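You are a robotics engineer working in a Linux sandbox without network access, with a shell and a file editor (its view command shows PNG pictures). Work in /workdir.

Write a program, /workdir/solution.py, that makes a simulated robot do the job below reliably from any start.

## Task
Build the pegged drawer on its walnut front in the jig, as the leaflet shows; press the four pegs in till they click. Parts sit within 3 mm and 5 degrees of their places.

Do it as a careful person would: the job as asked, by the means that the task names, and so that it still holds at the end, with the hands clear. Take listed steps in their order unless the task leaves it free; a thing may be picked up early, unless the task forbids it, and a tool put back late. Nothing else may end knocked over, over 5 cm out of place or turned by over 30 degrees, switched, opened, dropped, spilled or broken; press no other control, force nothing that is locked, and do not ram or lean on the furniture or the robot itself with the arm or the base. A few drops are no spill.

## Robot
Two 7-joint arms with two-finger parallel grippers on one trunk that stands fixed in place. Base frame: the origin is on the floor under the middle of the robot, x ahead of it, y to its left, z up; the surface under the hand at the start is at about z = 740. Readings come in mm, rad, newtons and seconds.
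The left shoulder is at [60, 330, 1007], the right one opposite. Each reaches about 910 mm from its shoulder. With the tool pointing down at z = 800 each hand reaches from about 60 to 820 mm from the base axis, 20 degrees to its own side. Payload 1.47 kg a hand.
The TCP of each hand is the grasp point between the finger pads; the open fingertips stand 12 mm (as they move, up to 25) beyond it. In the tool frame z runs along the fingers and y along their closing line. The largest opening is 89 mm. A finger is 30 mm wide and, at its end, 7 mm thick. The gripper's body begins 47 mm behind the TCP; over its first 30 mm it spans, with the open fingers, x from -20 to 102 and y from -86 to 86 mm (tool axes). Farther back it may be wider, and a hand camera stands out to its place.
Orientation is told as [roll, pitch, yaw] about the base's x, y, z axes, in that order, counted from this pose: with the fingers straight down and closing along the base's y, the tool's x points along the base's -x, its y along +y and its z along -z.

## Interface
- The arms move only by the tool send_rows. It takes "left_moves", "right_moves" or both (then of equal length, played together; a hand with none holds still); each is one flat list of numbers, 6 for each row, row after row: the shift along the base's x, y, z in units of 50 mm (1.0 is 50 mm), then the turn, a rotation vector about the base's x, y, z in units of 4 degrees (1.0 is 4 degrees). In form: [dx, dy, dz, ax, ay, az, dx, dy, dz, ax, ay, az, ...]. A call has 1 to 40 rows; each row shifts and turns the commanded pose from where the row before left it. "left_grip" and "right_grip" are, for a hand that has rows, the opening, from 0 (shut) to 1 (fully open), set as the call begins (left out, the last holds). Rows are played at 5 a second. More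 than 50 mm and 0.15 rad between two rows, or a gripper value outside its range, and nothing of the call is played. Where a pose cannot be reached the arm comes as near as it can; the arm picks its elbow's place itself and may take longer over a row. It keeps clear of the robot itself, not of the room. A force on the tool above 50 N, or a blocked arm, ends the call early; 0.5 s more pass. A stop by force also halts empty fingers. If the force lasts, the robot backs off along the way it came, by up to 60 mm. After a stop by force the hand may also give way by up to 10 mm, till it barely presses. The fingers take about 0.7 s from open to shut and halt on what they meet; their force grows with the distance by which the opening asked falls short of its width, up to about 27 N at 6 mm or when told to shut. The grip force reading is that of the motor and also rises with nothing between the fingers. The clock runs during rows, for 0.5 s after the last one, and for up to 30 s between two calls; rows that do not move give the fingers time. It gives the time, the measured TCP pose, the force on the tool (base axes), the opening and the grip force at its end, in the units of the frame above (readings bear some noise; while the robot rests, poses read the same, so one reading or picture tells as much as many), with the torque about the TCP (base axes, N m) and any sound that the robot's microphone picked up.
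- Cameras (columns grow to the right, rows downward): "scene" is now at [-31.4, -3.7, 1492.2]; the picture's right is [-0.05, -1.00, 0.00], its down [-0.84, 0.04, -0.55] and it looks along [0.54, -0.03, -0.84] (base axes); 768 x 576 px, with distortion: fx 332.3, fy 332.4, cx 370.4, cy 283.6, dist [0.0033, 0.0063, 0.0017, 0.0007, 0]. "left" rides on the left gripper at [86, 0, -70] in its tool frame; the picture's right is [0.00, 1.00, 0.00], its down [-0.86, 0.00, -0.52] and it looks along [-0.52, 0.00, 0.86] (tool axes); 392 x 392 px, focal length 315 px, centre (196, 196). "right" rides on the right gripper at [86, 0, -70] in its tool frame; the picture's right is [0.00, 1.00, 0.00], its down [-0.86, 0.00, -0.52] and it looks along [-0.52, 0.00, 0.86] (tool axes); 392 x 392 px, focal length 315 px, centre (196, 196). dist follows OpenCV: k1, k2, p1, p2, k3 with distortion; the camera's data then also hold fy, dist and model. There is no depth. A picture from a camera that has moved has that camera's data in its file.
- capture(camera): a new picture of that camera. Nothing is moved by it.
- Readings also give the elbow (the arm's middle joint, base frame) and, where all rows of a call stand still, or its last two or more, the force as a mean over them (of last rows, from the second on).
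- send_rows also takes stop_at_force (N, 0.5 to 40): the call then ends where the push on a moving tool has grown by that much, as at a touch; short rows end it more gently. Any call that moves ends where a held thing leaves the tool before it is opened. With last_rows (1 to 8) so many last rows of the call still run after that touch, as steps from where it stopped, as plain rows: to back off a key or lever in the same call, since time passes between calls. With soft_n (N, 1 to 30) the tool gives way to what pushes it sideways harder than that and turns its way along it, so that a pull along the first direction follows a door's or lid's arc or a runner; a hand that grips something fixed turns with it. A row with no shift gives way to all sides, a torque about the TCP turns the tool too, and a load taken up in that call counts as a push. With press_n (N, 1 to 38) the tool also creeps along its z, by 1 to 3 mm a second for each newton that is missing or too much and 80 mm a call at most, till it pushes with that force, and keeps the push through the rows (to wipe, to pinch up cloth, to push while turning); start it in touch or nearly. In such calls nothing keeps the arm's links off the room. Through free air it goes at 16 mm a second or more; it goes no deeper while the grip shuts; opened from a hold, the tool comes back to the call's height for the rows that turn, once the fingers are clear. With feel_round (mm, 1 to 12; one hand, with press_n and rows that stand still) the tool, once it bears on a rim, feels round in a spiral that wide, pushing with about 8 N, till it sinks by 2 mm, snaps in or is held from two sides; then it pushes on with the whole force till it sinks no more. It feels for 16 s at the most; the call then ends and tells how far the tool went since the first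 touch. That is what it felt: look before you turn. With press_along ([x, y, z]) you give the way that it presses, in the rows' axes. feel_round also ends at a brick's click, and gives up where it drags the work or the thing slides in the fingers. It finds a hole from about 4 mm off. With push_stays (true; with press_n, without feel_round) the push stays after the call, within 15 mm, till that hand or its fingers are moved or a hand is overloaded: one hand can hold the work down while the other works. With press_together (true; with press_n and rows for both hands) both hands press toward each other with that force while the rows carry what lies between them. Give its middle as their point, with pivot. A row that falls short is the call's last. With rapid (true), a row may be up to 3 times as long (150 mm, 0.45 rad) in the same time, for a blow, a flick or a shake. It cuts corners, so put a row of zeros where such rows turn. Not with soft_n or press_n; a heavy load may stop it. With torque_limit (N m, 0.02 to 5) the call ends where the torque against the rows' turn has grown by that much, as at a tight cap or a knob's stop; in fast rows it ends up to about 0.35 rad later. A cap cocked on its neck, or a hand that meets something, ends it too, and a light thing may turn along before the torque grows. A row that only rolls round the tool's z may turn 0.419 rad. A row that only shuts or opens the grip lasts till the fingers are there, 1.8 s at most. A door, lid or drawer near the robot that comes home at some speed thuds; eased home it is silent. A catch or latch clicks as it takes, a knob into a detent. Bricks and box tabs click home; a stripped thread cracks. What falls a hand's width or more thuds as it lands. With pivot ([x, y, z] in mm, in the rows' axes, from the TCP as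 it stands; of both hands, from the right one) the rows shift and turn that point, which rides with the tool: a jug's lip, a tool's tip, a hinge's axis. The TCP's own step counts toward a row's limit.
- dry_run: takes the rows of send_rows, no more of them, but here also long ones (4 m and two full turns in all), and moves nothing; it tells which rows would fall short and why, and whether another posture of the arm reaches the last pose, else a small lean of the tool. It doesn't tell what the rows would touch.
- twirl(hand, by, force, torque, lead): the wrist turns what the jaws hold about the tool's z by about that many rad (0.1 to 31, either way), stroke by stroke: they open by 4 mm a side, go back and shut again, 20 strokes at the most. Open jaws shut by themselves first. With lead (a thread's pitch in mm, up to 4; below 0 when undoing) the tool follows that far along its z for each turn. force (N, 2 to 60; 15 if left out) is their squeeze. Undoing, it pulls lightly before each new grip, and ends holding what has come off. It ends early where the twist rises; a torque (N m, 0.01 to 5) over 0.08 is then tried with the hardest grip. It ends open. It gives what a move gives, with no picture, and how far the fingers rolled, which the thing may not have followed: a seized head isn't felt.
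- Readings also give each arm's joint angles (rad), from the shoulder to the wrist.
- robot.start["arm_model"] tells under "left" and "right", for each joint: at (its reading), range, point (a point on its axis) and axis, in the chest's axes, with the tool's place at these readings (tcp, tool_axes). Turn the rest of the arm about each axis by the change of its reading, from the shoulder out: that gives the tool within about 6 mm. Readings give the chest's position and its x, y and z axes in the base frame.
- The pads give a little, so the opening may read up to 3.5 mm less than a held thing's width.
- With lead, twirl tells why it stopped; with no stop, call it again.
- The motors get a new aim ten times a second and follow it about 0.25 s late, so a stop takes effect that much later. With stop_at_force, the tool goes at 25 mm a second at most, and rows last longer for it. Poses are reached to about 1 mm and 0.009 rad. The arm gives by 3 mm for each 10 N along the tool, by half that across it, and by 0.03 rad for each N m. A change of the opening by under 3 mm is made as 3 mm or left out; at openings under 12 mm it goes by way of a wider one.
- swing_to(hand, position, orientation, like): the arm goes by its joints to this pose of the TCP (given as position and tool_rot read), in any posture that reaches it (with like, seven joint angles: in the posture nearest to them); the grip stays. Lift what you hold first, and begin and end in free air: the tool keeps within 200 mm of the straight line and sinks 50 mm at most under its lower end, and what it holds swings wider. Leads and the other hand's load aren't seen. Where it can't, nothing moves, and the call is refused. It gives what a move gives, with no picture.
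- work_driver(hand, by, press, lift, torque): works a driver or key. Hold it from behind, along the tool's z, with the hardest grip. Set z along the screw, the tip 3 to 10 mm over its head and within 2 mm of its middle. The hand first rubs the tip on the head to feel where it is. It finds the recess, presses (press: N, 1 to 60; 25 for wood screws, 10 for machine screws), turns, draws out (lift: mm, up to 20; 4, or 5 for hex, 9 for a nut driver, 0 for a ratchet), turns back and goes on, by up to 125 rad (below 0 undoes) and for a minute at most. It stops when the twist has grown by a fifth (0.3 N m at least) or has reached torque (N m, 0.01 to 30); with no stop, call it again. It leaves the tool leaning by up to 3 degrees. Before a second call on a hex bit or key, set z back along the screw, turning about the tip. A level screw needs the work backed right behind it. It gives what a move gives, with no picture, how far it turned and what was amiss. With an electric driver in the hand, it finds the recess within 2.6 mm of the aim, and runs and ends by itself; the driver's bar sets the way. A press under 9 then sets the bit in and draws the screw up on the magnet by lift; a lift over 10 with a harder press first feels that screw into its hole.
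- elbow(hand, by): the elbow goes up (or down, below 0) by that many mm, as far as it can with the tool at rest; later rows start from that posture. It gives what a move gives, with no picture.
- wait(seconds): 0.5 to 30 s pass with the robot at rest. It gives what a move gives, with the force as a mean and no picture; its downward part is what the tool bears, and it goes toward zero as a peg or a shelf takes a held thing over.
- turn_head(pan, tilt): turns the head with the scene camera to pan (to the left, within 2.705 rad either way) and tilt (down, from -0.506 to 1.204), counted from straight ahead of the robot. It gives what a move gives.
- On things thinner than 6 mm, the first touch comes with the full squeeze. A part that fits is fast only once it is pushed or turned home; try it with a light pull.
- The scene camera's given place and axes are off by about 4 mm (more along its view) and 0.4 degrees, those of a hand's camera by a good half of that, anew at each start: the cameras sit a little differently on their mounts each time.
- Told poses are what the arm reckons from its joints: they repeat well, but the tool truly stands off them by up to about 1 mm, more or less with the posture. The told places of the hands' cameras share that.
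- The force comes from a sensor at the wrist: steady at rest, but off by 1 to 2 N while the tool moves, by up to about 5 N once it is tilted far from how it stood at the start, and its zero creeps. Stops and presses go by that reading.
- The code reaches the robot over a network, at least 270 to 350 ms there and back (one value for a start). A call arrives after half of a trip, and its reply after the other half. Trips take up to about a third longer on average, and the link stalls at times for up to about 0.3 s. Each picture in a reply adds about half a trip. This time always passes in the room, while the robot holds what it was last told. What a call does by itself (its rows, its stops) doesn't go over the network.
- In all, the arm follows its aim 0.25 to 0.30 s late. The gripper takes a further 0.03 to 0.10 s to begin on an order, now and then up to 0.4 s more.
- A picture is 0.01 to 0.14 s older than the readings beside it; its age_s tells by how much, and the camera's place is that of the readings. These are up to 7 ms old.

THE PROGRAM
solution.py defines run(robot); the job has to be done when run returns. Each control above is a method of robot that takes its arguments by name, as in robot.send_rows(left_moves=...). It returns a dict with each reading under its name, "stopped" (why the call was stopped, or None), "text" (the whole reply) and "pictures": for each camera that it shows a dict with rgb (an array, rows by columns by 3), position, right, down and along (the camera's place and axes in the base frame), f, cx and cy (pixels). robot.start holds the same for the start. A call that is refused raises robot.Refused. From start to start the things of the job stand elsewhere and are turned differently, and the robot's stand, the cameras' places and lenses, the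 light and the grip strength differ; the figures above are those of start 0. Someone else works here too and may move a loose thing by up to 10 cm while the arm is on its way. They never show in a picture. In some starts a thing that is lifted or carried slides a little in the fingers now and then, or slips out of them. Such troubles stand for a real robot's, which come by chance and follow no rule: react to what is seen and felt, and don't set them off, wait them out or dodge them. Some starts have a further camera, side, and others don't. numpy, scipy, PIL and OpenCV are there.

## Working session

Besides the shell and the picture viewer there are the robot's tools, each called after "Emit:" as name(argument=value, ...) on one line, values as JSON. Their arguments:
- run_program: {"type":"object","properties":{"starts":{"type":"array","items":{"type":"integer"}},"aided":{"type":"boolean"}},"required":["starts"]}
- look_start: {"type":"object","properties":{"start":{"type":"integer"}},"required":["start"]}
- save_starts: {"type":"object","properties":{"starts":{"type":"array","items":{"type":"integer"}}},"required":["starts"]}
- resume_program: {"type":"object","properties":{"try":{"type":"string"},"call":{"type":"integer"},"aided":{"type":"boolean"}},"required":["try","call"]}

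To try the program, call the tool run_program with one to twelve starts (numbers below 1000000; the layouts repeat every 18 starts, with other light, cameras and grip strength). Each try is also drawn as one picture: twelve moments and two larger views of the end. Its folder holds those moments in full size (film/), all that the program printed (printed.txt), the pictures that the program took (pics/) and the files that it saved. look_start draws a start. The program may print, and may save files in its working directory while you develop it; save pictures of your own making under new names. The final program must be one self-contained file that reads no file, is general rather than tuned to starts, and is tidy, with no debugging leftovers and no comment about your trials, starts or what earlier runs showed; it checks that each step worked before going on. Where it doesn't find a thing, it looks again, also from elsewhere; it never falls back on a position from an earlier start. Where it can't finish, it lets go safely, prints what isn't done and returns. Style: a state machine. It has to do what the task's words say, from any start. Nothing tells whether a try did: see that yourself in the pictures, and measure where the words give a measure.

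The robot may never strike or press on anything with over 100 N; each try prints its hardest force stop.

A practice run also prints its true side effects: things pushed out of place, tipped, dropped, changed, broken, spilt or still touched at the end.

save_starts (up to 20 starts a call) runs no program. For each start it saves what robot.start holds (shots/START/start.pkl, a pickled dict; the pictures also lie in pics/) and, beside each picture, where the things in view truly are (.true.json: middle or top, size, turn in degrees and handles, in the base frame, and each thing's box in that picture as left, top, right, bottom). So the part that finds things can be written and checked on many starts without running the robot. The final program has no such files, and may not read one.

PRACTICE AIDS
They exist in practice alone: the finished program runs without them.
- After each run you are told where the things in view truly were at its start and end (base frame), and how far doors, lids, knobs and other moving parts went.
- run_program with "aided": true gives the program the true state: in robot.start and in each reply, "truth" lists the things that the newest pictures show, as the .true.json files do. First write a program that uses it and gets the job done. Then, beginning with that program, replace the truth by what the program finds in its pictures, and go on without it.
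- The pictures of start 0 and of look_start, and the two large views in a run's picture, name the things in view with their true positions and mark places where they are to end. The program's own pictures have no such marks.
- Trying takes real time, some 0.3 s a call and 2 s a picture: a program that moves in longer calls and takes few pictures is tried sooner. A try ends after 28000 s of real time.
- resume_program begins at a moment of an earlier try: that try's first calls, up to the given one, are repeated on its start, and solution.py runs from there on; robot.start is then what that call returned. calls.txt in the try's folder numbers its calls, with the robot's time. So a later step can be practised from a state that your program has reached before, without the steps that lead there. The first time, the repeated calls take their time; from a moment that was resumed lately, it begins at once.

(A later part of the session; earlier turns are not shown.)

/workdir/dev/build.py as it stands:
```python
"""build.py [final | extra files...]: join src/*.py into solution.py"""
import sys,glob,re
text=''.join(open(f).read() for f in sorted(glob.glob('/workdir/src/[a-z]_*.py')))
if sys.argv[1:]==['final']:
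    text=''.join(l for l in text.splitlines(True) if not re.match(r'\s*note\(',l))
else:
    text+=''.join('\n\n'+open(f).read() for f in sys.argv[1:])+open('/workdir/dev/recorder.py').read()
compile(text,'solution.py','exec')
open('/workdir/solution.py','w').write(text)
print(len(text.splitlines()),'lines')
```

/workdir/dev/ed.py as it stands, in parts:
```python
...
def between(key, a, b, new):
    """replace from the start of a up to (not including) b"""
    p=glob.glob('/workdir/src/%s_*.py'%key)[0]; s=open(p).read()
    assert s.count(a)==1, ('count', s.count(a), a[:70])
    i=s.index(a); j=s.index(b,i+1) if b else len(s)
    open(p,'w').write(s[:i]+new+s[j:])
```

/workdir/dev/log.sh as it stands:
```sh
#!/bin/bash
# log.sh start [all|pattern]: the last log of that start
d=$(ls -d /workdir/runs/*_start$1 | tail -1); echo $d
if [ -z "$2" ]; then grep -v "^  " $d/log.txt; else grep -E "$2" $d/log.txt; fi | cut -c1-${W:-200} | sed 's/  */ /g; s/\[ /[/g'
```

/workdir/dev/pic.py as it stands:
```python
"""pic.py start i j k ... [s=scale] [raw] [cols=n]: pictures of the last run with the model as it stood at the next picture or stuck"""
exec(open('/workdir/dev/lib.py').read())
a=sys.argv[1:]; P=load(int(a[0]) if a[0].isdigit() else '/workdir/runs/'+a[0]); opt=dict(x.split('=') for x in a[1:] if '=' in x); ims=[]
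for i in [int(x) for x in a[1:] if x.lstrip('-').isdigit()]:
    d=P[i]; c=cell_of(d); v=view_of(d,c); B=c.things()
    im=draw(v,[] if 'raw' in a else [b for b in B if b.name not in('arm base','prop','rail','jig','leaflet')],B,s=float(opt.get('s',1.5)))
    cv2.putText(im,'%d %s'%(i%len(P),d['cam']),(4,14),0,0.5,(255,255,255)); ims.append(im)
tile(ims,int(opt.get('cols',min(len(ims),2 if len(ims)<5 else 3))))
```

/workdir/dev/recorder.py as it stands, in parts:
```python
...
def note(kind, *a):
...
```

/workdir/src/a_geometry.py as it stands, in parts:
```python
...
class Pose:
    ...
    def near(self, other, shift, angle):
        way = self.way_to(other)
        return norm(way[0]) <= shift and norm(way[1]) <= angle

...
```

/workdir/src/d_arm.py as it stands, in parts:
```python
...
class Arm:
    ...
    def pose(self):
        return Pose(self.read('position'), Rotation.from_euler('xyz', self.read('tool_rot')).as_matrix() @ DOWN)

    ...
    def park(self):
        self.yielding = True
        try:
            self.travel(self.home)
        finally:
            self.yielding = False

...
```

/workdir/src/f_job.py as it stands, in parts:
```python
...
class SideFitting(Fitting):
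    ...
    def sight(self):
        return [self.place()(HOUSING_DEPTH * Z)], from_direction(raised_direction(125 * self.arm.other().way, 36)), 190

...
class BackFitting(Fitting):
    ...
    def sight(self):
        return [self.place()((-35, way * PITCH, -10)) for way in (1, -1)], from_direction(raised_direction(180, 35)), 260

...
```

```bash
cd /workdir; W=170 dev/log.sh 9 | sed -n '/back off\|sits back/,$p' | head -70; grep -B6 -m1 "^stuck" runs/029_start9/log.txt | cut -c1-200
```

```text
sits back [-0.07 0.01 -0.42 -0.2 -0.28 -0.28] 0.86 True
coloured back 0.92 150
refit rack [378.79 280.14 740.01 0. -0. 0.02] 0.94 432
coloured peg 0.00 22
coloured peg 0.96 22
coloured peg 0.98 24
coloured peg 0.96 30
plan peg left 4.37 [0. 0. 51. 0. 180. 0.]
refit peg [379. 262.57 744. 0.08 0.28 -59.98] 0.67 51
coloured peg 0.67 31
measure peg [466.36 -106.1 950.98 -0.13 1.71 0.3 ] 0.73 129 in hand moved [0.74 1. -1.72 -0.01 1.83 0.02]
measure peg [464.17 -106.72 936.23 0.32 -1.53 0.31] 0.66 125 in hand moved [0.12 -0.2 1.15 -0.08 -1.07 0. ]
measure peg [464.48 -107.03 928.24 -0.27 -1.11 0.13] 0.70 108 in hand moved [0.03 0.06 0.36 -0.07 -0.27 0. ]
enter peg [-0.3 -0.13 -3.5 ] [-0.2, -0.4, -0.4]
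press 8 [-0.33 1.08 -0.8 ] [0.2 -0.3 7.1] [0.09 -0.02 0. ] 19.86 None
press 13 [-0.08 -0.32 -7.6 ] [0.1 0.1 10.6] [0.1 -0.08 0. ] 13.06 None
press 18 [0.1 -0.85 -9.09] [-0.8 0.2 18. ] [0.13 -0.13 0. ] 11.57 None
press 23 [-0.9 1.73 -18. ] [1. -0.4 13.8] [0.12 -0.08 0. ] 2.67 snap
press 15 [-0.13 0.53 -18.3 ] [-0.2 0. 14.5] [0.12 -0.06 0. ] 2.37 None
press 7 [-0.33 0.68 -18.1 ] [0.5 -0.1 7. ] [0.06 -0.01 0. ] 2.56 None
press 2 [-0.35 1.15 -18. ] [0.2 -0.2 2.4] [0.07 -0.01 0. ] 2.66 None
pushed peg True -0.34
coloured peg 0.76 46
sits peg [0.42 0. 0.11 -0.09 -0.09 -0.16] 0.81 True
coloured peg 0.76 46
refit rack [378.83 280.12 740.02 0. -0. 0.01] 0.96 429
coloured peg 0.97 30
coloured peg 0.97 24
coloured peg 0.00 23
coloured peg 0.00 22
plan peg left 4.20 [0. 0. 51. 180. -0. 0.]
refit peg [379.42 334.57 744. 0.17 -0.17 120.01] 0.77 47
coloured peg 0.89 31
measure peg [463.42 108.3 952.43 0.2 -0.38 0.21] 0.71 127 in hand moved [-1.04 0.15 0.73 -0.08 0.31 -0. ]
measure peg [465.74 107.51 935.87 -0.01 -0.67 0.2 ] 0.73 125 in hand moved [0.42 -0.09 0.04 -0.21 -0.29 -0. ]
measure peg [465.5 108.22 927.35 -0.23 -0.61 0.2 ] 0.68 111 in hand moved [-0.19 0.06 -0.22 -0.17 -0.35 -0. ]
enter peg [-0.07 0.49 -4.55] [0.3, -0.8, -0.5]
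press 8 [-0.27 0.23 -4.7 ] [0.5 -0.3 4.1] [0.16 -0.08 0. ] 15.39 None
press 13 [-0.05 -0.32 -7.5 ] [-0.2 0.2 11.9] [0.18 -0.12 0. ] 12.59 None
press 18 [0.08 0.18 -8.7 ] [-0.5 0. 18. ] [0.2 -0.11 0. ] 11.40 None
press 23 [-0.97 0.68 -17.9 ] [1. -0.5 15.5] [0.19 -0.1 0. ] 2.20 snap
press 15 [-0.25 -0.07 -17.9 ] [-0.7 0.4 15.8] [0.19 -0.11 0. ] 2.19 None
press 7 [-0.32 0.38 -17.7 ] [0.5 -0.6 6.8] [0.12 -0.03 0. ] 2.39 None
press 2 [-0.27 0.28 -17.7 ] [0.6 0.1 1.9] [0.11 -0.07 0. ] 2.39 None
pushed peg True -0.61
coloured peg 0.82 43
sits peg [0.29 0.19 0.24 0.08 -0.15 0.03] 0.74 True
coloured peg 0.82 43
stuck right [366.3 104.5 1070. -38.61 145.67 -10.61]
TROUBLE the right hand has no clear way
stuck right [366.3 104.5 1070. -38.61 145.67 -10.61]
TROUBLE the right hand has no clear way
stuck right [366.3 104.5 1070. -38.61 145.67 -10.61]
TROUBLE the right hand has no clear way
stuck right [366.3 104.5 1070. -38.61 145.67 -10.61]
TROUBLE the right hand has no clear way
pushed peg True -0.61
  pic 63 left t=547
  pic 64 right t=547
coloured peg 0.82 43
sits peg [ 0.29  0.19  0.24  0.08 -0.15  0.03] 0.74 True
coloured peg 0.82 43
stuck right [ 366.3   104.5  1070.    -38.61  145.67  -10.61]
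```

```bash
cd /workdir; ls runs/029_start9/pics | wc -l; ls -l --time-style=full-iso runs/029_start9 runs/029_start9/pics | awk '{print $7,$9}' | sed -n '1,16p;60,64p;130,150p'; awk '{print $4}' runs/029_start9/calls.txt | sort | uniq -c
```

```text
136
 
 
00:00:00.000000000 calls.txt
17:05:18.899752870 film
00:00:00.000000000 film.png
17:05:06.104466897 log.txt
17:04:51.815081539 pics
17:05:06.099752402 pics.pkl
17:05:06.104466897 printed.txt
16:52:45.805911313 solution.py
17:05:06.103704338 stuck.pkl
 
 
 
00:00:00.000000000 000_left.json
00:00:00.000000000 000_left.png
00:00:00.000000000 091_right.png
00:00:00.000000000 098_left.json
00:00:00.000000000 098_left.png
00:00:00.000000000 111_left.json
00:00:00.000000000 111_left.png
00:00:00.000000000 243_right.png
00:00:00.000000000 249_left.json
00:00:00.000000000 249_left.png
00:00:00.000000000 261_left.json
00:00:00.000000000 261_left.png
00:00:00.000000000 269_left.json
00:00:00.000000000 269_left.png
00:00:00.000000000 270_right.json
00:00:00.000000000 270_right.png
00:00:00.000000000 272_left.json
00:00:00.000000000 272_left.png
00:00:00.000000000 273_right.json
00:00:00.000000000 273_right.png
00:00:00.000000000 276_left.json
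00:00:00.000000000 276_left.png
00:00:00.000000000 277_right.json
00:00:00.000000000 277_right.png
00:00:00.000000000 293_left.json
00:00:00.000000000 293_left.png
00:00:00.000000000 294_right.json
00:00:00.000000000 294_right.png
     65 capture
     48 dry_run
    122 send_rows
     26 swing_to
      1 turn_head
```

```bash
cd /workdir; cat > tmp/e.py <<'E'
import sys; sys.path.insert(0,'/workdir/dev'); from ed import *
between('d','''        idle = self.load is None and not self.yielding''','''    def sight(self''','''        if self.load or self.yielding or self.pose().near(self.home, 5, 5):
            return False
        note('makes way', self.name)
        self.park()
        return True

''')
E
python3 tmp/e.py; python3 dev/build.py
```

```text
2027 lines
```

Emit:
run_program(starts=[9,3,4,11])

```text
start 9: the program ran to its end; ended at 957 s after 431 calls; force stops 0; side effects: none; picture: runs/030_start9/film.png
truly, at the start (base frame, mm): left maple side middle [515.0, 315.0, 832.0], turned -90.0 degrees; right maple side middle [515.0, 245.0, 831.0], turned -90.0 degrees; housed maple back middle [410.0, -435.0, 748.0], turned 56.0 degrees; sliding plywood bottom middle [528.0, -310.0, 835.0], turned -90.0 degrees; button peg middle [380.0, 334.0, 763.0], turned -90.0 degrees; button peg middle [380.0, 298.0, 763.0], turned -90.0 degrees; button peg middle [380.0, 262.0, 763.0], turned -90.0 degrees; button peg middle [366.0, 55.0, 745.0], turned 124.0 degrees; grooved drawer front middle [480.0, 0.0, 761.0], turned -90.0 degrees; leaflet middle [686.0, 120.0, 873.0], turned -89.0 degrees
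truly, at the end (base frame, mm): left maple side middle [485.0, 108.0, 847.0], turned -90.0 degrees; right maple side middle [484.0, -108.0, 846.0], turned -90.0 degrees; housed maple back middle [476.0, 0.0, 924.0], turned -90.0 degrees; sliding plywood bottom middle [528.0, -310.0, 835.0], turned -90.0 degrees; button peg middle [465.0, 108.0, 923.0], turned 0.0 degrees; button peg middle [492.0, -108.0, 923.0], turned -29.0 degrees; button peg middle [464.0, -108.0, 923.0], turned 1.0 degrees; button peg middle [289.0, 33.0, 745.0], turned 124.0 degrees
take: the fingers met something above the peg
take: the fingers met something above the peg
take: the fingers met something above the peg
take: the fingers met something above the peg
Not done: peg, bottom.
cpu 156 s, 91 pictures, 244 moves

start 3: the program ran to its end; ended at 854 s after 414 calls; force stops 0; side effects: none; picture: runs/030_start3/film.png
truly, at the start (base frame, mm): left maple side middle [465.0, 315.0, 832.0], turned -90.0 degrees; right maple side middle [465.0, 245.0, 831.0], turned -90.0 degrees; housed maple back middle [330.0, -425.0, 748.0], turned -5.0 degrees; sliding plywood bottom middle [478.0, -310.0, 835.0], turned -90.0 degrees; button peg middle [330.0, 334.0, 763.0], turned -90.0 degrees; button peg middle [330.0, 298.0, 763.0], turned -90.0 degrees; button peg middle [330.0, 262.0, 763.0], turned -90.0 degrees; button peg middle [330.0, 226.0, 763.0], turned -90.0 degrees; grooved drawer front middle [430.0, 0.0, 761.0], turned -90.0 degrees; leaflet middle [712.0, 189.0, 873.0], turned -87.0 degrees
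truly, at the end (base frame, mm): left maple side middle [435.0, 107.0, 847.0], turned -90.0 degrees; right maple side middle [434.0, -108.0, 846.0], turned -90.0 degrees; housed maple back middle [427.0, 0.0, 925.0], turned -90.0 degrees; sliding plywood bottom middle [459.0, 0.0, 852.0], turned -90.0 degrees; button peg middle [415.0, 107.0, 923.0], turned -124.0 degrees; button peg middle [443.0, 107.0, 923.0], turned -30.0 degrees; button peg middle [443.0, -108.0, 923.0], turned -122.0 degrees; button peg middle [415.0, -108.0, 923.0], turned -151.0 degrees
seat: the back slipped out of the fingers
The drawer is built.
cpu 140 s, 101 pictures, 238 moves

start 4: the program ran to its end; ended at 706 s after 502 calls; force stops 0; side effects: none; picture: runs/030_start4/film.png
truly, at the start (base frame, mm): left maple side middle [565.0, 415.0, 832.0], turned -90.0 degrees; right maple side middle [565.0, 345.0, 831.0], turned -90.0 degrees; housed maple back middle [729.0, -96.0, 748.0], turned 61.0 degrees; sliding plywood bottom middle [578.0, -210.0, 835.0], turned -90.0 degrees; button peg middle [430.0, 434.0, 763.0], turned -90.0 degrees; button peg middle [430.0, 398.0, 763.0], turned -90.0 degrees; button peg middle [430.0, 362.0, 763.0], turned -90.0 degrees; button peg middle [372.0, 299.0, 745.0], turned 134.0 degrees; grooved drawer front middle [530.0, 100.0, 761.0], turned -90.0 degrees
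truly, at the end (base frame, mm): left maple side middle [535.0, 207.0, 847.0], turned -90.0 degrees; right maple side middle [534.0, -8.0, 846.0], turned -90.0 degrees; housed maple back middle [727.0, -98.0, 748.0], turned 62.0 degrees; sliding plywood bottom middle [578.0, -210.0, 835.0], turned -90.0 degrees; button peg middle [430.0, 434.0, 763.0], turned -90.0 degrees; button peg middle [430.0, 398.0, 763.0], turned -90.0 degrees; button peg middle [430.0, 362.0, 763.0], turned -90.0 degrees; button peg middle [372.0, 299.0, 745.0], turned 134.0 degrees
seat: the back does not go onto the second side
seat: the back does not go onto the second side
seat: the back does not go onto the second side
seat: the back does not go onto the second side
Not done: back, peg, peg, peg, peg, bottom.
cpu 117 s, 225 pictures, 242 moves

start 11: the program ran to its end; ended at 491 s after 241 calls; force stops 0; side effects: none; picture: runs/030_start11/film.png
truly, at the start (base frame, mm): left maple side middle [465.0, 315.0, 832.0], turned -90.0 degrees; right maple side middle [465.0, 245.0, 831.0], turned -90.0 degrees; housed maple back middle [335.0, -284.0, 748.0], turned 27.0 degrees; sliding plywood bottom middle [478.0, -310.0, 835.0], turned -90.0 degrees; button peg middle [330.0, 334.0, 763.0], turned -90.0 degrees; button peg middle [330.0, 298.0, 763.0], turned -90.0 degrees; button peg middle [330.0, 262.0, 763.0], turned -90.0 degrees; button peg middle [326.0, 195.0, 745.0], turned 92.0 degrees; grooved drawer front middle [430.0, 0.0, 761.0], turned -90.0 degrees; leaflet middle [690.0, 44.0, 873.0], turned -100.0 degrees
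truly, at the end (base frame, mm): left maple side middle [435.0, 107.0, 847.0], turned -90.0 degrees; right maple side middle [435.0, -108.0, 846.0], turned -90.0 degrees; housed maple back middle [427.0, 0.0, 924.0], turned -90.0 degrees; button peg middle [416.0, 107.0, 940.0], turned 59.0 degrees; button peg middle [326.0, 195.0, 745.0], turned 92.0 degrees; grooved drawer front middle [430.0, 0.0, 761.0], turned -90.0 degrees; leaflet middle [690.0, 44.0, 873.0], turned -100.0 degrees
press: the left hand has no clear way
press: the left hand has no clear way
press: the left hand has no clear way
press: the left hand has no clear way
finish: the right hand has no clear way
finish: the left hand has no clear way
Not done: peg, peg, peg, bottom.
cpu 102 s, 63 pictures, 130 moves
```

```bash
cd /workdir; grep -n "spot peg" runs/030_start9/log.txt | head -3; awk '/spot peg/{f=1} f' runs/030_start9/log.txt | head -42 | cut -c1-210 | sed 's/  */ /g; s/\[ /[/g'
```

```text
386:spot peg [ 371.75   55.21  740.     -0.     -0.   -165.  ] 0.81
390:spot peg [366.75  55.21 740.     0.     0.    15.  ] 0.88
427:spot peg [291.75  35.32 740.     0.     0.    15.  ] 0.92
spot peg [371.75 55.21 740. -0. -0. -165. ] 0.81
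 swing l t=671.0 p=[344. 7.5 1070.2] tilt=[26.1 -14.9] yaw=-119.9 F=[-0.5, -0.3, 0.0] w=88.7 q=[0.7 0. 0.4 1.7 -0.4 1.7 2.2] 
 send l t=674.3 p=[343.7 8.1 831. ] tilt=[26.1 -14.9] yaw=-119.9 F=[-0.3, -0.5, -0.3] w=88.7 q=[0.7 0.3 0.4 2.1 -0.6 1.1 2.5] 
 pic 77 left t=674
spot peg [366.75 55.21 740. 0. 0. 15. ] 0.88
refit peg [347.85 51.31 743.77 -10.75 83.5 11.94] 0.95 66
refit peg [385.38 57.65 743.76 117.72 5.51 -130.74] 0.37 67
lies [18, -6]
plan peg left 4.67 [-19.43 -0. 21.04 -73.68 73.68 -66.34]
plan peg left 5.27 [9.09 15.75 43.5 61.82 -107.07 35.69]
plan peg right 4.75 [-19.43 -0. 21.04 -73.68 73.68 -66.34]
makes way left
 send l t=686.5 p=[343.3 8.6 1070.2] tilt=[25.9 -15. ] yaw=-120.0 F=[-0.3, -0.3, 0.0] w=88.7 q=[0.7 0. 0.4 1.8 -0.4 1.7 2.2] 
 swing l t=690.1 p=[149.4 710.3 1106.6] tilt=[0.2 -0. ] yaw=-100.1 F=[-0.3, -0.5, -0.1] w=88.7 q=[-1.3 -0.3 -0. 1.9 -0. 1.5 0.1] 
 swing r t=694.6 p=[366.4 55.9 1069.8] tilt=[0.1 -0.1] yaw=104.6 F=[0.5, -0.5, -0.1] w=88.7 q=[0.7 0. 0.2 1.7 -0. 1.4 2.2] 
 send r t=698.1 p=[366.1 56. 795.3] tilt=[0. -0.] yaw=104.6 F=[0.4, -0.5, -0.2] w=52.7 q=[0.7 0.3 0.2 2.1 -0.1 0.7 2.3] 
 pic 78 right t=698
refit peg [349.01 49.51 743.83 -10.57 83.52 11.74] 0.92 79
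coloured peg 0.94 65
 send r t=700.0 p=[367.2 54.1 795.7] tilt=[0.1 0. ] yaw=104.5 F=[0.3, -0.4, 0.0] w=52.7 q=[0.7 0.3 0.2 2.2 -0.1 0.7 2.3] 
 send r t=702.3 p=[367.1 53.9 765.2] tilt=[0. -0.] yaw=104.6 F=[0.5, -0.9, -0.2] w=52.7 q=[0.7 0.4 0.2 2.2 -0.1 0.6 2.3] 
 send r t=704.2 p=[367.2 54. 765.6] tilt=[0. -0.] yaw=104.6 F=[0.6, -0.8, -0.1] w=38.4 q=[0.7 0.4 0.2 2.2 -0.1 0.6 2.3] 
 send r t=706.7 p=[367.3 53.8 806. ] tilt=[0.1 -0.1] yaw=104.6 F=[0.5, -0.6, -0.4] w=38.4 q=[0.7 0.3 0.2 2.2 -0.1 0.7 2.3] 
 send r t=709.2 p=[289.5 31.9 807.7] tilt=[0. -0.1] yaw=104.6 F=[0.1, -0.7, 0.0] w=38.4 q=[0.7 0.1 0.3 2.4 -0.1 0.6 2.4] 
 send r t=713.3 p=[289. 32.4 765.9] tilt=[0. -0.1] yaw=104.6 F=[0.1, -0.4, 0.0] w=38.4 q=[0.8 0.3 0.2 2.4 -0.1 0.5 2.4] 
 send r t=714.8 p=[289. 32.3 766. ] tilt=[0. -0.] yaw=104.6 F=[0.0, -0.4, -0.1] w=53.3 q=[0.8 0.3 0.2 2.4 -0.1 0.5 2.4] 
 send r t=716.7 p=[289.3 32. 796.7] tilt=[0.1 -0.1] yaw=104.6 F=[0.0, -0.7, 0.2] w=53.3 q=[0.7 0.2 0.3 2.4 -0.1 0.6 2.4] 
 send r t=720.2 p=[288.9 31.5 1070.5] tilt=[0.1 -0.1] yaw=104.6 F=[0.3, -0.8, -0.4] w=53.3 q=[0.7 -0.2 0.3 1.9 0.1 1.4 2.3] 
 swing r t=723.9 p=[149.2 -710.5 1107. ] tilt=[0.3 -0.2] yaw=99.9 F=[0.5, -0.9, -0.4] w=53.3 q=[-1.3 -0.3 -0. 1.9 -0. 1.5 0.1] 
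 swing l t=728.4 p=[378.6 279.1 1070.1] tilt=[0.1 -0.1] yaw=20.1 F=[-0.1, -0.4, 0.2] w=88.7 q=[0.1 -0.5 0. 2.2 0. 1.4 -2.6] 
 send l t=731.3 p=[378.6 280.7 880.2] tilt=[0.1 0. ] yaw=20.2 F=[-0.3, -0.6, -0.2] w=88.7 q=[0.2 -0.4 0. 2.7 0. 0.8 -2.6] 
 pic 79 left t=731
refit rack [378.81 280.18 740.04 0. -0.01 -0. ] 0.98 431
coloured peg 0.00 30
coloured peg 0.00 24
coloured peg 0.00 23
coloured peg 0.00 22
 send l t=735.5 p=[379. 281.3 1069.9] tilt=[0. -0.1] yaw=20.2 F=[-0.1, -0.5, 0.2] w=88.7 q=[0.1 -0.5 0. 2.2 0. 1.4 -2.6] 
 swing l t=742.1 p=[255.6 2.6 1070.2] tilt=[13.1 -7.6] yaw=-120.1 F=[-0.2, -0.3, 0.0] w=88.7 q=[1.1 -0.2 0.1 2. -0.2 1.6 2.2] 
 send l t=745.1 p=[255.6 2.6 842.3] tilt=[12.8 -7.5] yaw=-120.0 F=[-0.3, -0.4, 0.2] w=88.7 q=[1. 0. 0.1 2.4 -0.3 0.9 2.4] 
 pic 80 left t=745
spot peg [291.75 35.32 740. 0. 0. 15. ] 0.92
```

```bash
cd /workdir; W=170 dev/log.sh 4 | sed -n '/plan back/,$p' | grep -v coloured | head -40; grep -B12 -m1 "^stuck" runs/030_start11/log.txt | cut -c1-200| sed 's/  */ /g; s/\[ /[/g'; grep "^stuck" runs/030_start11/log.txt
```

```text
plan back right 7.38 [0. -2.43 6.79 -122.05 -122.05 -10.68]
refit back [739.03 -77.31 754.05 -0.04 0.02 -28.85] 0.92 334
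measure back [527.38 92.75 963.97 0.47 0.13 -0.27] 0.77 610 in hand moved [0.23 -6.81 -2.2 2.51 0.13 0.15]
measure back [525.92 100.56 944.03 -2.01 0.09 0.1 ] 0.81 613 in hand moved [0.08 -0.1 0.57 -0.13 0.07 0.05]
measure back [526.86 102.11 937.29 -1.12 0.25 -0.31] 0.77 616 in hand moved [-0.1 0.96 -1.14 0.31 0.04 -0.09]
enter back [0.21 1.85 -1.29] [-0.9, 0.0, 1.2]
measure back [526.55 101.07 942.03 -1.5 0.21 -0.4 ] 0.79 608 in hand moved [0.19 -0.85 1.36 0.2 0.07 0.1 ]
measure back [526.79 101.19 936.97 -0.95 0.3 -0.3 ] 0.78 617 in hand moved [-0.16 0.3 -1.53 0.32 -0.02 -0.08]
enter back [0.06 1.13 -1.31] [-0.9, 0.2, 1.9]
measure back [526.23 100.8 941.48 -1.41 -0.08 -0.42] 0.79 604 in hand moved [0.27 0.48 1.13 0.4 0.02 0.03]
measure back [526.51 101.39 937.63 -1.24 0.01 -0.37] 0.78 609 in hand moved [-0.02 0.62 -1.23 0.17 0.09 0.06]
enter back [0.2 0.6 -1.15] [-0.6, -0.1, 1.3]
measure back [526.53 101.01 942.03 -1.63 -0.02 -0.43] 0.81 608 in hand moved [-0.22 0.34 0.55 0.18 0.09 -0.11]
measure back [526.97 102.07 937.75 -1.37 0.13 -0.44] 0.79 603 in hand moved [0.17 1.34 -0.13 0.14 0.03 0.04]
enter back [0.49 2.62 -1.31] [0.1, 0.2, 0.8]
measure back [526.32 100.89 942.52 -1.8 0.08 -0.43] 0.79 607 in hand moved [-0.05 -0.45 0.2 0.2 -0.05 0.01]
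measure back [526.58 101.35 937.88 -1.4 0.06 -0.42] 0.81 603 in hand moved [-0.04 0.64 -0.21 0.29 -0.02 0.02]
enter back [0.27 0.56 -1.22] [-0.1, 0.1, 0.4]
measure back [526.34 100.88 942.51 -1.84 0.07 -0.43] 0.78 607 in hand moved [-0.05 0.72 0.62 0.02 0.01 -0.01]
measure back [526.75 101.38 937.4 -1.23 0.06 -0.46] 0.79 614 in hand moved [-0.02 0.29 -0.89 0.44 0.11 -0.02]
enter back [0.55 0.78 -1.38] [0.1, -0.1, 1.6]
measure back [526.13 100.55 941.86 -1.66 0.12 -0.42] 0.78 605 in hand moved [0.19 -0.82 0.9 0.2 0.06 -0.02]
measure back [526.66 101.28 938.03 -1.55 0.22 -0.3 ] 0.78 603 in hand moved [-0.05 0.45 -0.52 0.11 -0.02 0.06]
enter back [0.02 1.12 -1.36] [-0.9, -0.2, 0.3]
measure back [526.46 101.09 942.01 -2.04 -0.17 -0.43] 0.79 610 in hand moved [0.43 0.2 0.76 0.03 0.01 0.01]
measure back [526.25 101.13 937.21 -1.05 -0.15 -0.34] 0.78 617 in hand moved [-0.43 0.04 -1.37 0.36 0.02 -0.02]
enter back [-0.09 0.29 -1.25] [-0.6, -0.2, 1.6]
measure back [525.78 100.62 941.89 -1.48 -0.17 -0.4 ] 0.78 610 in hand moved [0.01 0. 0.64 0.14 0.1 0.01]
measure back [526.4 101.08 937.92 -1.46 -0.12 -0.4 ] 0.77 601 in hand moved [0.04 0.87 0.35 0.14 -0.06 0.05]
enter back [0.05 1.29 -1.29] [0.0, 0.0, -0.4]
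measure back [526.35 100.7 942.83 -1.94 -0.05 -0.43] 0.78 610 in hand moved [-0.05 -0.16 -0.32 0.03 0.06 -0.03]
measure back [526.34 101.66 937.96 -1.52 0.12 -0.6 ] 0.78 618 in hand moved [0.05 0.08 -0.04 0.02 -0.06 0.1 ]
enter back [0.25 1.73 -1.36] [-1.3, -0.5, 0.5]
measure back [526.22 101.24 942.53 -1.97 0.04 -0.7 ] 0.79 603 in hand moved [-0.05 0.19 0.34 0.12 0.04 -0.09]
measure back [526.53 101.57 937.67 -1.42 0.14 -0.58] 0.78 606 in hand moved [0.21 1.88 -0.59 0.26 -0.01 0. ]
enter back [0.33 1.65 -1.49] [0.1, 0.0, 0.6]
measure back [526.5 101.24 941.86 -1.86 0.17 -0.66] 0.78 611 in hand moved [-0.33 0.48 0.21 0.08 0.02 0.03]
measure back [526.63 100.45 936.57 -2.34 0.16 -0.66] 0.78 611 in hand moved [0.22 -0.08 -0.3 -0.08 0.04 0. ]
enter back [0.62 0.18 -4.3 ] [-0.1, 0.0, -1.5]
measure back [526.21 100.93 933.58 -1.02 0.01 -0.66] 0.77 603 in hand moved [-0.02 0.52 -0.17 -0.28 -0.19 -0.01]
measure peg [415.44 108.59 935.55 0.73 -1.48 -0. ] 0.78 123 in hand moved [0.26 0.56 -0.56 0.32 -0.7 -0. ]
 send l t=482.6 p=[416.2 107.8 985.2] tilt=[-0.6 1. ] yaw=-150.0 F=[0.0, -0.4, -0.5] w=12.9 q=[-0.6 -0.4 1. 2.2 0.4 1.2 0.8] 
 send l t=483.8 p=[416.3 107.6 979.3] tilt=[-0.6 0.9] yaw=-150.0 F=[0.4, -0.1, -0.3] w=12.9 q=[-0.6 -0.4 1.1 2.2 0.4 1.2 0.8] 
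 pic 61 left t=484
 pic 62 right t=484
measure peg [414.62 107.68 927.64 0.03 -0.5 -0. ] 0.80 109 in hand moved [-0.76 -0.45 -0.9 -0.07 -0.11 -0. ]
enter peg [-0.38 0.23 -4.36] [0.4, -0.1, -0.3]
 send l t=487.0 p=[416.3 107.1 972.2] tilt=[-0.6 1. ] yaw=-150.0 F=[-0.5, 0.1, -0.1] w=12.9 q=[-0.6 -0.3 1.1 2.2 0.3 1.2 0.8] stopped in row 3 (left hand): the force on the tool changed by as m
 send l t=488.5 p=[416.4 107.1 972.2] tilt=[-0.6 1. ] yaw=-150.0 F=[-0.1, -0.3, -0.3] w=25.7 q=[-0.6 -0.3 1.1 2.2 0.3 1.2 0.8] 
 send l t=490.4 p=[417.3 108. 1003.5] tilt=[-0.6 1. ] yaw=-150.0 F=[0.0, -0.2, -0.9] w=25.7 q=[-0.6 -0.4 1. 2.1 0.3 1.3 0.8] 
makes way right
makes way left
stuck left [417.3 108. 1070. 173.56 46.5 -1.82]
stuck left [ 417.3   108.   1070.    173.56   46.5    -1.82]
stuck left [ 417.3   108.   1070.    173.56   46.5    -1.82]
stuck left [ 417.3   108.   1070.    173.56   46.5    -1.82]
stuck left [ 417.3   108.   1070.    173.56   46.5    -1.82]
stuck right [ 332.8   106.1  1070.     -0.06  150.     -0.11]
stuck left [ 417.3   108.   1070.    173.56   46.5    -1.82]
```

```bash
cd /workdir; grep -B7 -m2 "TROUBLE" runs/030_start9/log.txt | cut -c1-260 | sed 's/  */ /g; s/\[ /[/g'; grep -n "pic \|enter\|second end" runs/030_start4/log.txt | sed -n '36,44p;92,104p' | cut -c1-120; python3 dev/pic.py 4 38 39 40 41 s=2
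```

```text
 send r t=756.7 p=[532.2 35.5 1011.5] tilt=[39. 22.5] yaw=60.0 F=[-0.9, -1.7, -2.2] w=88.7 q=[0.3 0.5 0. 1.5 0.8 1.4 2.3] 
 send l t=761.2 p=[322.4 44.2 793.5] tilt=[-6.2 23.6] yaw=-164.9 F=[-0.3, -0.6, -0.6] w=26.0 q=[0.8 0.2 -0.1 2.3 0.5 0.9 0.6] 
 pic 81 left t=761
refit peg [271.34 29.8 743.71 81.39 62.39 105.2 ] 0.71 58
coloured peg 0.91 47
 send l t=762.9 p=[323. 44. 793.7] tilt=[-6.3 23.6] yaw=-164.8 F=[-0.6, -0.6, -0.6] w=26.0 q=[0.8 0.2 -0.1 2.3 0.5 0.9 0.6] 
 send l t=765.4 p=[312.8 40.2 769.3] tilt=[-6.2 23.6] yaw=-164.9 F=[-0.3, -0.3, 0.4] w=25.7 q=[0.8 0.3 -0.1 2.3 0.5 0.9 0.6] stopped in row 7 (left hand): the force on the tool changed by as much as was asked; the c 
TROUBLE the fingers met something above the peg
--
 send r t=815.5 p=[532.1 36.2 1011.9] tilt=[39. 22.7] yaw=60.1 F=[-1.2, -1.9, -2.0] w=88.7 q=[0.3 0.5 0.1 1.5 0.8 1.4 2.3] 
 send l t=820.0 p=[322.2 43.7 793.5] tilt=[-6.2 22.9] yaw=-165.0 F=[-0.6, -0.6, -0.4] w=25.7 q=[0.8 0.2 -0.1 2.3 0.5 0.9 0.6] 
 pic 84 left t=820
refit peg [271.97 30.29 743.73 81.41 62.35 105.16] 0.69 54
coloured peg 0.90 47
 send l t=821.8 p=[323.4 44.5 793.5] tilt=[-6.1 23.4] yaw=-165.0 F=[-0.1, -0.6, -0.4] w=25.7 q=[0.8 0.2 -0.1 2.3 0.5 0.9 0.6] 
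 send l t=824.3 p=[313. 41.1 769.2] tilt=[-6.1 23.4] yaw=-165.0 F=[-0.1, -0.6, 0.6] w=25.7 q=[0.8 0.3 -0.1 2.3 0.5 0.9 0.6] stopped in row 7 (left hand): the force on the tool changed by as much as was asked; the c 
TROUBLE the fingers met something above the peg
154:  pic 35 right t=286
155:  pic 36 left t=286
159:  pic 37 right t=290
160:  pic 38 left t=290
162:enter back [ 0.21  1.85 -1.29] [-0.9, 0.0, 1.2]
164:  pic 39 right t=293
165:  pic 40 left t=293
169:  pic 41 right t=298
170:  pic 42 left t=298
265:  pic 80 left t=371
269:  pic 81 right t=376
270:  pic 82 left t=376
272:enter back [ 0.62  0.18 -4.3 ] [-0.1, 0.0, -1.5]
275:  pic 83 right t=380
276:  pic 84 left t=380
278:second end [-1.75  0.83 -0.83] [-1.34  1.05 -4.84] [0.0, 0.3, 1.7]
281:  pic 85 right t=383
282:  pic 86 left t=383
284:second end [-1.56 -0.22 -0.87] [-1.15  0.38 -3.56] [-0.1, 0.4, 1.2]
287:  pic 87 right t=388
288:  pic 88 left t=388
290:second end [-1.63 -0.25 -0.86] [-1.68  0.36 -3.9 ] [0.7, 0.0, 1.0]
```

View /workdir/tmp/m.png

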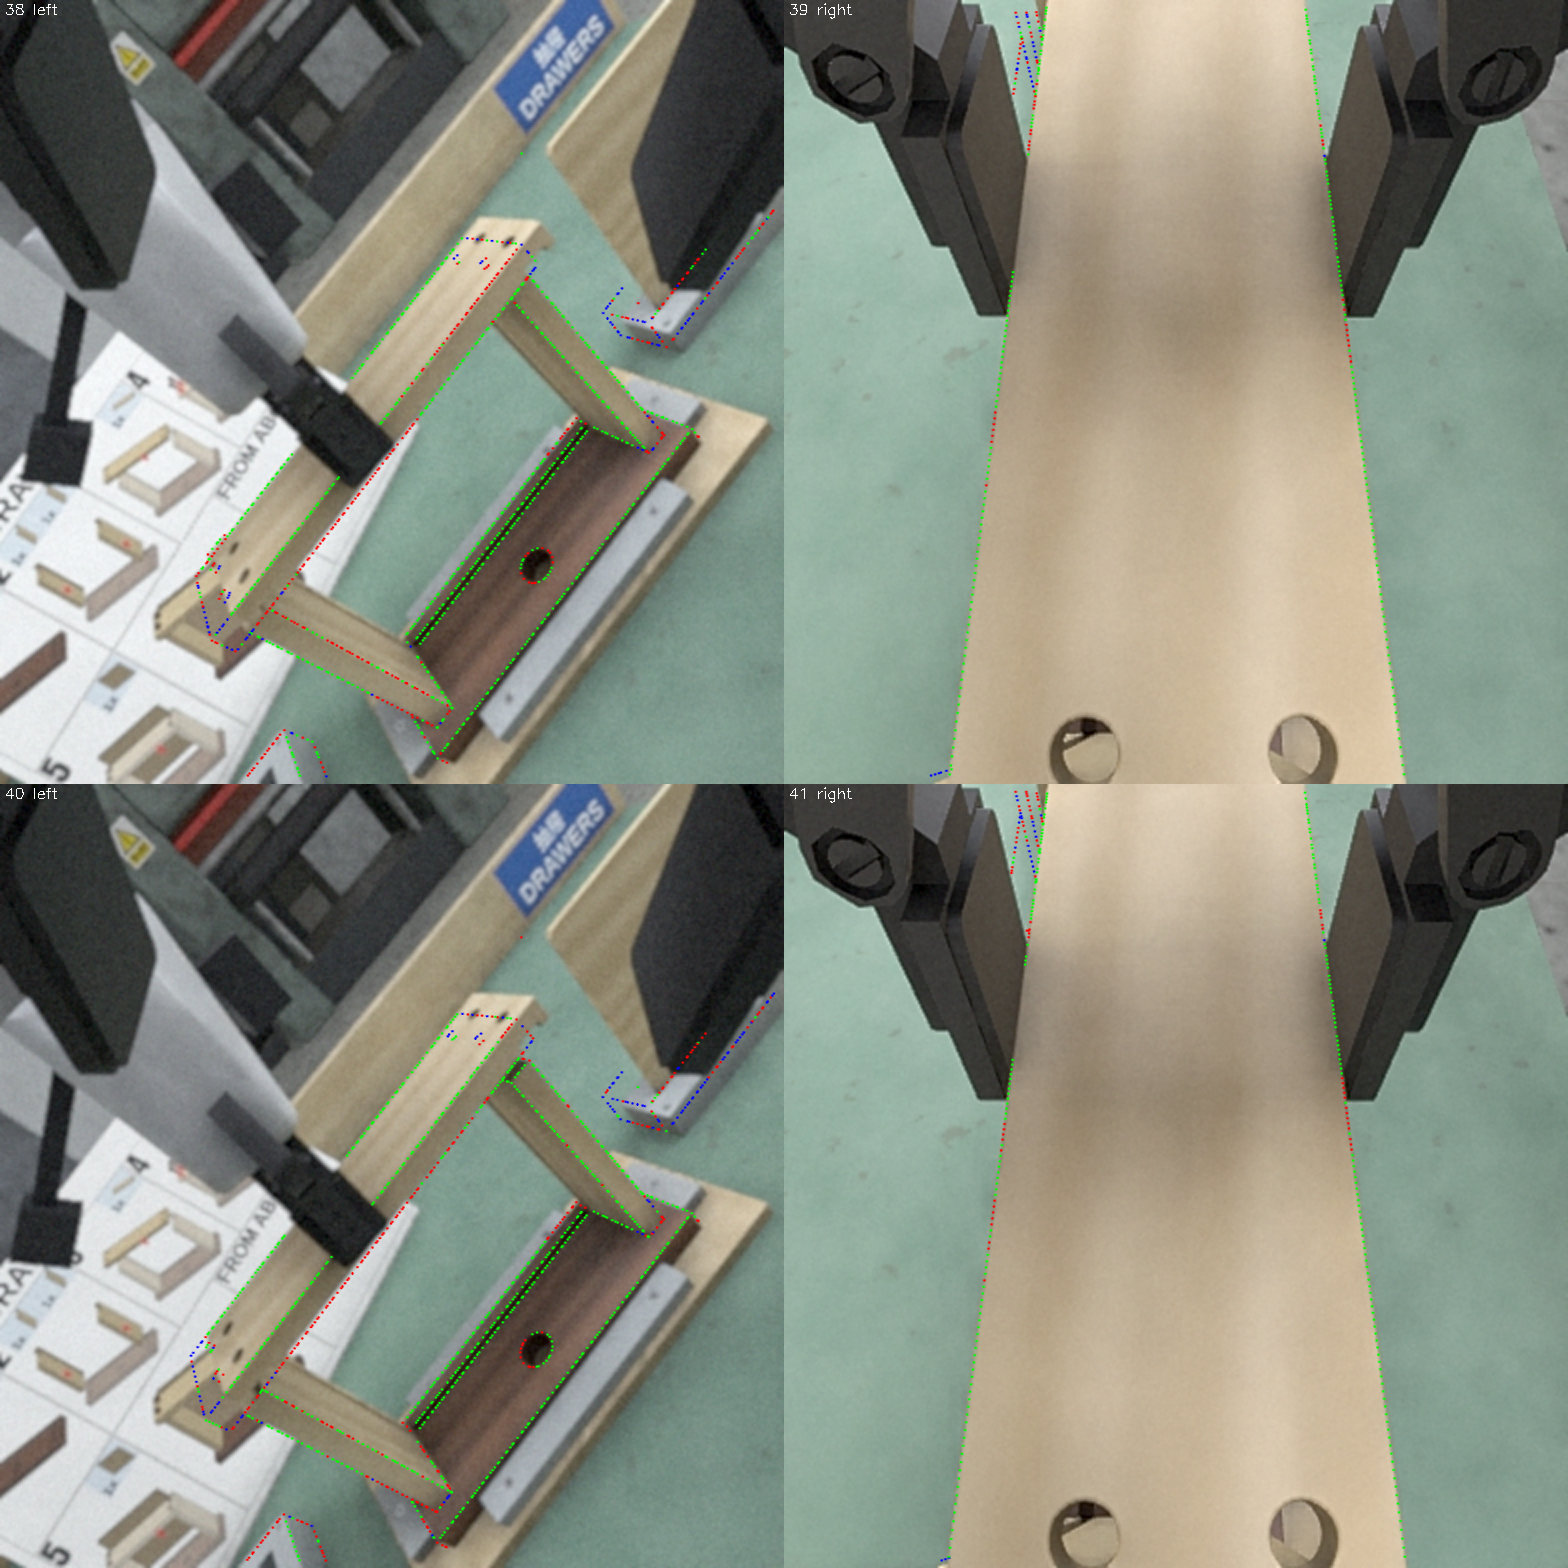

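```bash
cd /workdir; sed -n '/sits left side/,/measure back/p' runs/030_start4/log.txt | cut -c1-170 | sed 's/  */ /g; s/\[ /[/g'; python3 dev/pic.py 4 28 29 30 s=1.3 cols=3
```

```text
sits left side [0.67 0.48 -0.12 0.26 0.17 0. ] 0.91 True
coloured left side 0.93 151
 send l t=227.1 p=[534.4 208.2 1069.5] tilt=[0.2 -0.3] yaw=-179.6 F=[0.1, 0.2, -0.3] w=35.1 q=[0.1 0. 0.2 1.7 -0. 1.4 0.3] 
 swing l t=229.8 p=[149.7 710. 1107.4] tilt=[-0.1 -0.1] yaw=-100.1 F=[0.1, 0.0, 0.0] w=35.1 q=[-1.3 -0.3 -0. 1.9 -0. 1.5 0.1] 
 send r t=233.1 p=[460.4 209.9 1070.2] tilt=[0.2 -30.1] yaw=140.4 F=[-0.3, 0.3, -0.2] w=88.8 q=[1.1 0.5 0. 1.2 -0.5 1.2 1.9] 
 swing r t=236.8 p=[149.5 -710.1 1106.9] tilt=[0.3 0.2] yaw=100.0 F=[-0.2, 0.7, -0.2] w=88.8 q=[-1.3 -0.3 -0. 1.9 -0. 1.5 0.1] 
 pic 30 scene t=237
spot back [735.25 -82.2 740. 0. 0. 152. ] 0.69
 swing r t=244.6 p=[669.8 -83.5 1070. ] tilt=[0. -30.] yaw=179.8 F=[0.1, 0.2, -0.5] w=88.8 q=[0.4 0.3 -0. 1.6 -0.3 0.8 0.6] 
 send r t=247.6 p=[670.5 -81.9 956.5] tilt=[0.2 -29.9] yaw=-179.7 F=[-0.1, 0.3, -0.4] w=88.8 q=[0.5 0.4 -0. 1.8 -0.4 0.5 0.7] 
 pic 31 right t=248
spot back [745.25 -67.2 740. 0. 0. 152. ] 0.79
refit back [741.54 -73.64 754.66 0.01 -0.02 151.15] 0.66 348
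refit back [740.68 -75.1 754.66 0.02 0.01 -28.85] 0.67 346
refit back [740.39 -75.62 739.65 -44.84 -174.31 -0.02] 0.60 430
refit back [740.38 -75.65 739.68 -174.32 44.82 0.01] 0.57 439
lies [92, 97, 90, 81]
plan back right 7.38 [0. -2.43 6.79 -122.05 -122.05 -10.68]
 swing l t=254.9 p=[329.1 59.2 1069.6] tilt=[14.9 -26.2] yaw=-40.1 F=[0.2, 0.2, 0.0] w=35.1 q=[1.1 -0.4 -0. 2.2 -0.5 1.4 -2.6] 
 send l t=256.9 p=[330.5 60. 1060.4] tilt=[22.8 -38.8] yaw=-39.9 F=[0.1, 0.2, 0.0] w=88.8 q=[1.1 -0.3 0.1 2.3 -0.7 1.4 -2.4] 
 send r t=261.7 p=[736.3 -83.3 805.7] tilt=[8.7 -5.1] yaw=-118.9 F=[-0.2, 0.5, -0.4] w=75.9 q=[0.1 1. 0.3 1.1 -0.2 1. -0.7] 
 pic 32 right t=262
refit back [739.03 -77.31 754.05 -0.04 0.02 -28.85] 0.92 334
coloured back 0.96 60
 send r t=263.5 p=[734.4 -85.7 804.4] tilt=[8.7 -5.1] yaw=-118.9 F=[-0.1, 0.2, -0.9] w=75.9 q=[0.1 1. 0.3 1.1 -0.2 1. -0.7] 
 send r t=266.6 p=[738.7 -78.7 760.8] tilt=[8.7 -5.1] yaw=-118.9 F=[0.0, 0.0, 0.1] w=75.9 q=[0.1 1.1 0.3 1. -0.2 0.9 -0.7] 
 send r t=268.7 p=[738.8 -78. 764.8] tilt=[8.9 -5. ] yaw=-118.8 F=[1.3, 1.7, 3.8] w=57.6 q=[0.1 1.1 0.3 1. -0.2 0.9 -0.7] 
 send r t=271.0 p=[739.4 -77.5 794.5] tilt=[9. -5.] yaw=-118.8 F=[0.5, 0.1, -1.7] w=57.6 q=[0.1 1. 0.3 1. -0.2 1. -0.7] 
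 send r t=279.3 p=[527.2 99.3 976.7] tilt=[8. -0.1] yaw=-90.4 F=[0.0, 0.2, -1.8] w=57.6 q=[0.3 0.6 0.5 1.4 -0.2 1.2 -0.7] 
 pic 33 right t=279
 pic 34 left t=279
measure back [527.38 92.75 963.97 0.47 0.13 -0.27] 0.77 610 in hand moved [0.23 -6.81 -2.2 2.51 0.13 0.15]
```

```bash
cd /workdir; python3 dev/pic.py 4 30 31 32 s=1.3 cols=3
```

```text
(no output)
```

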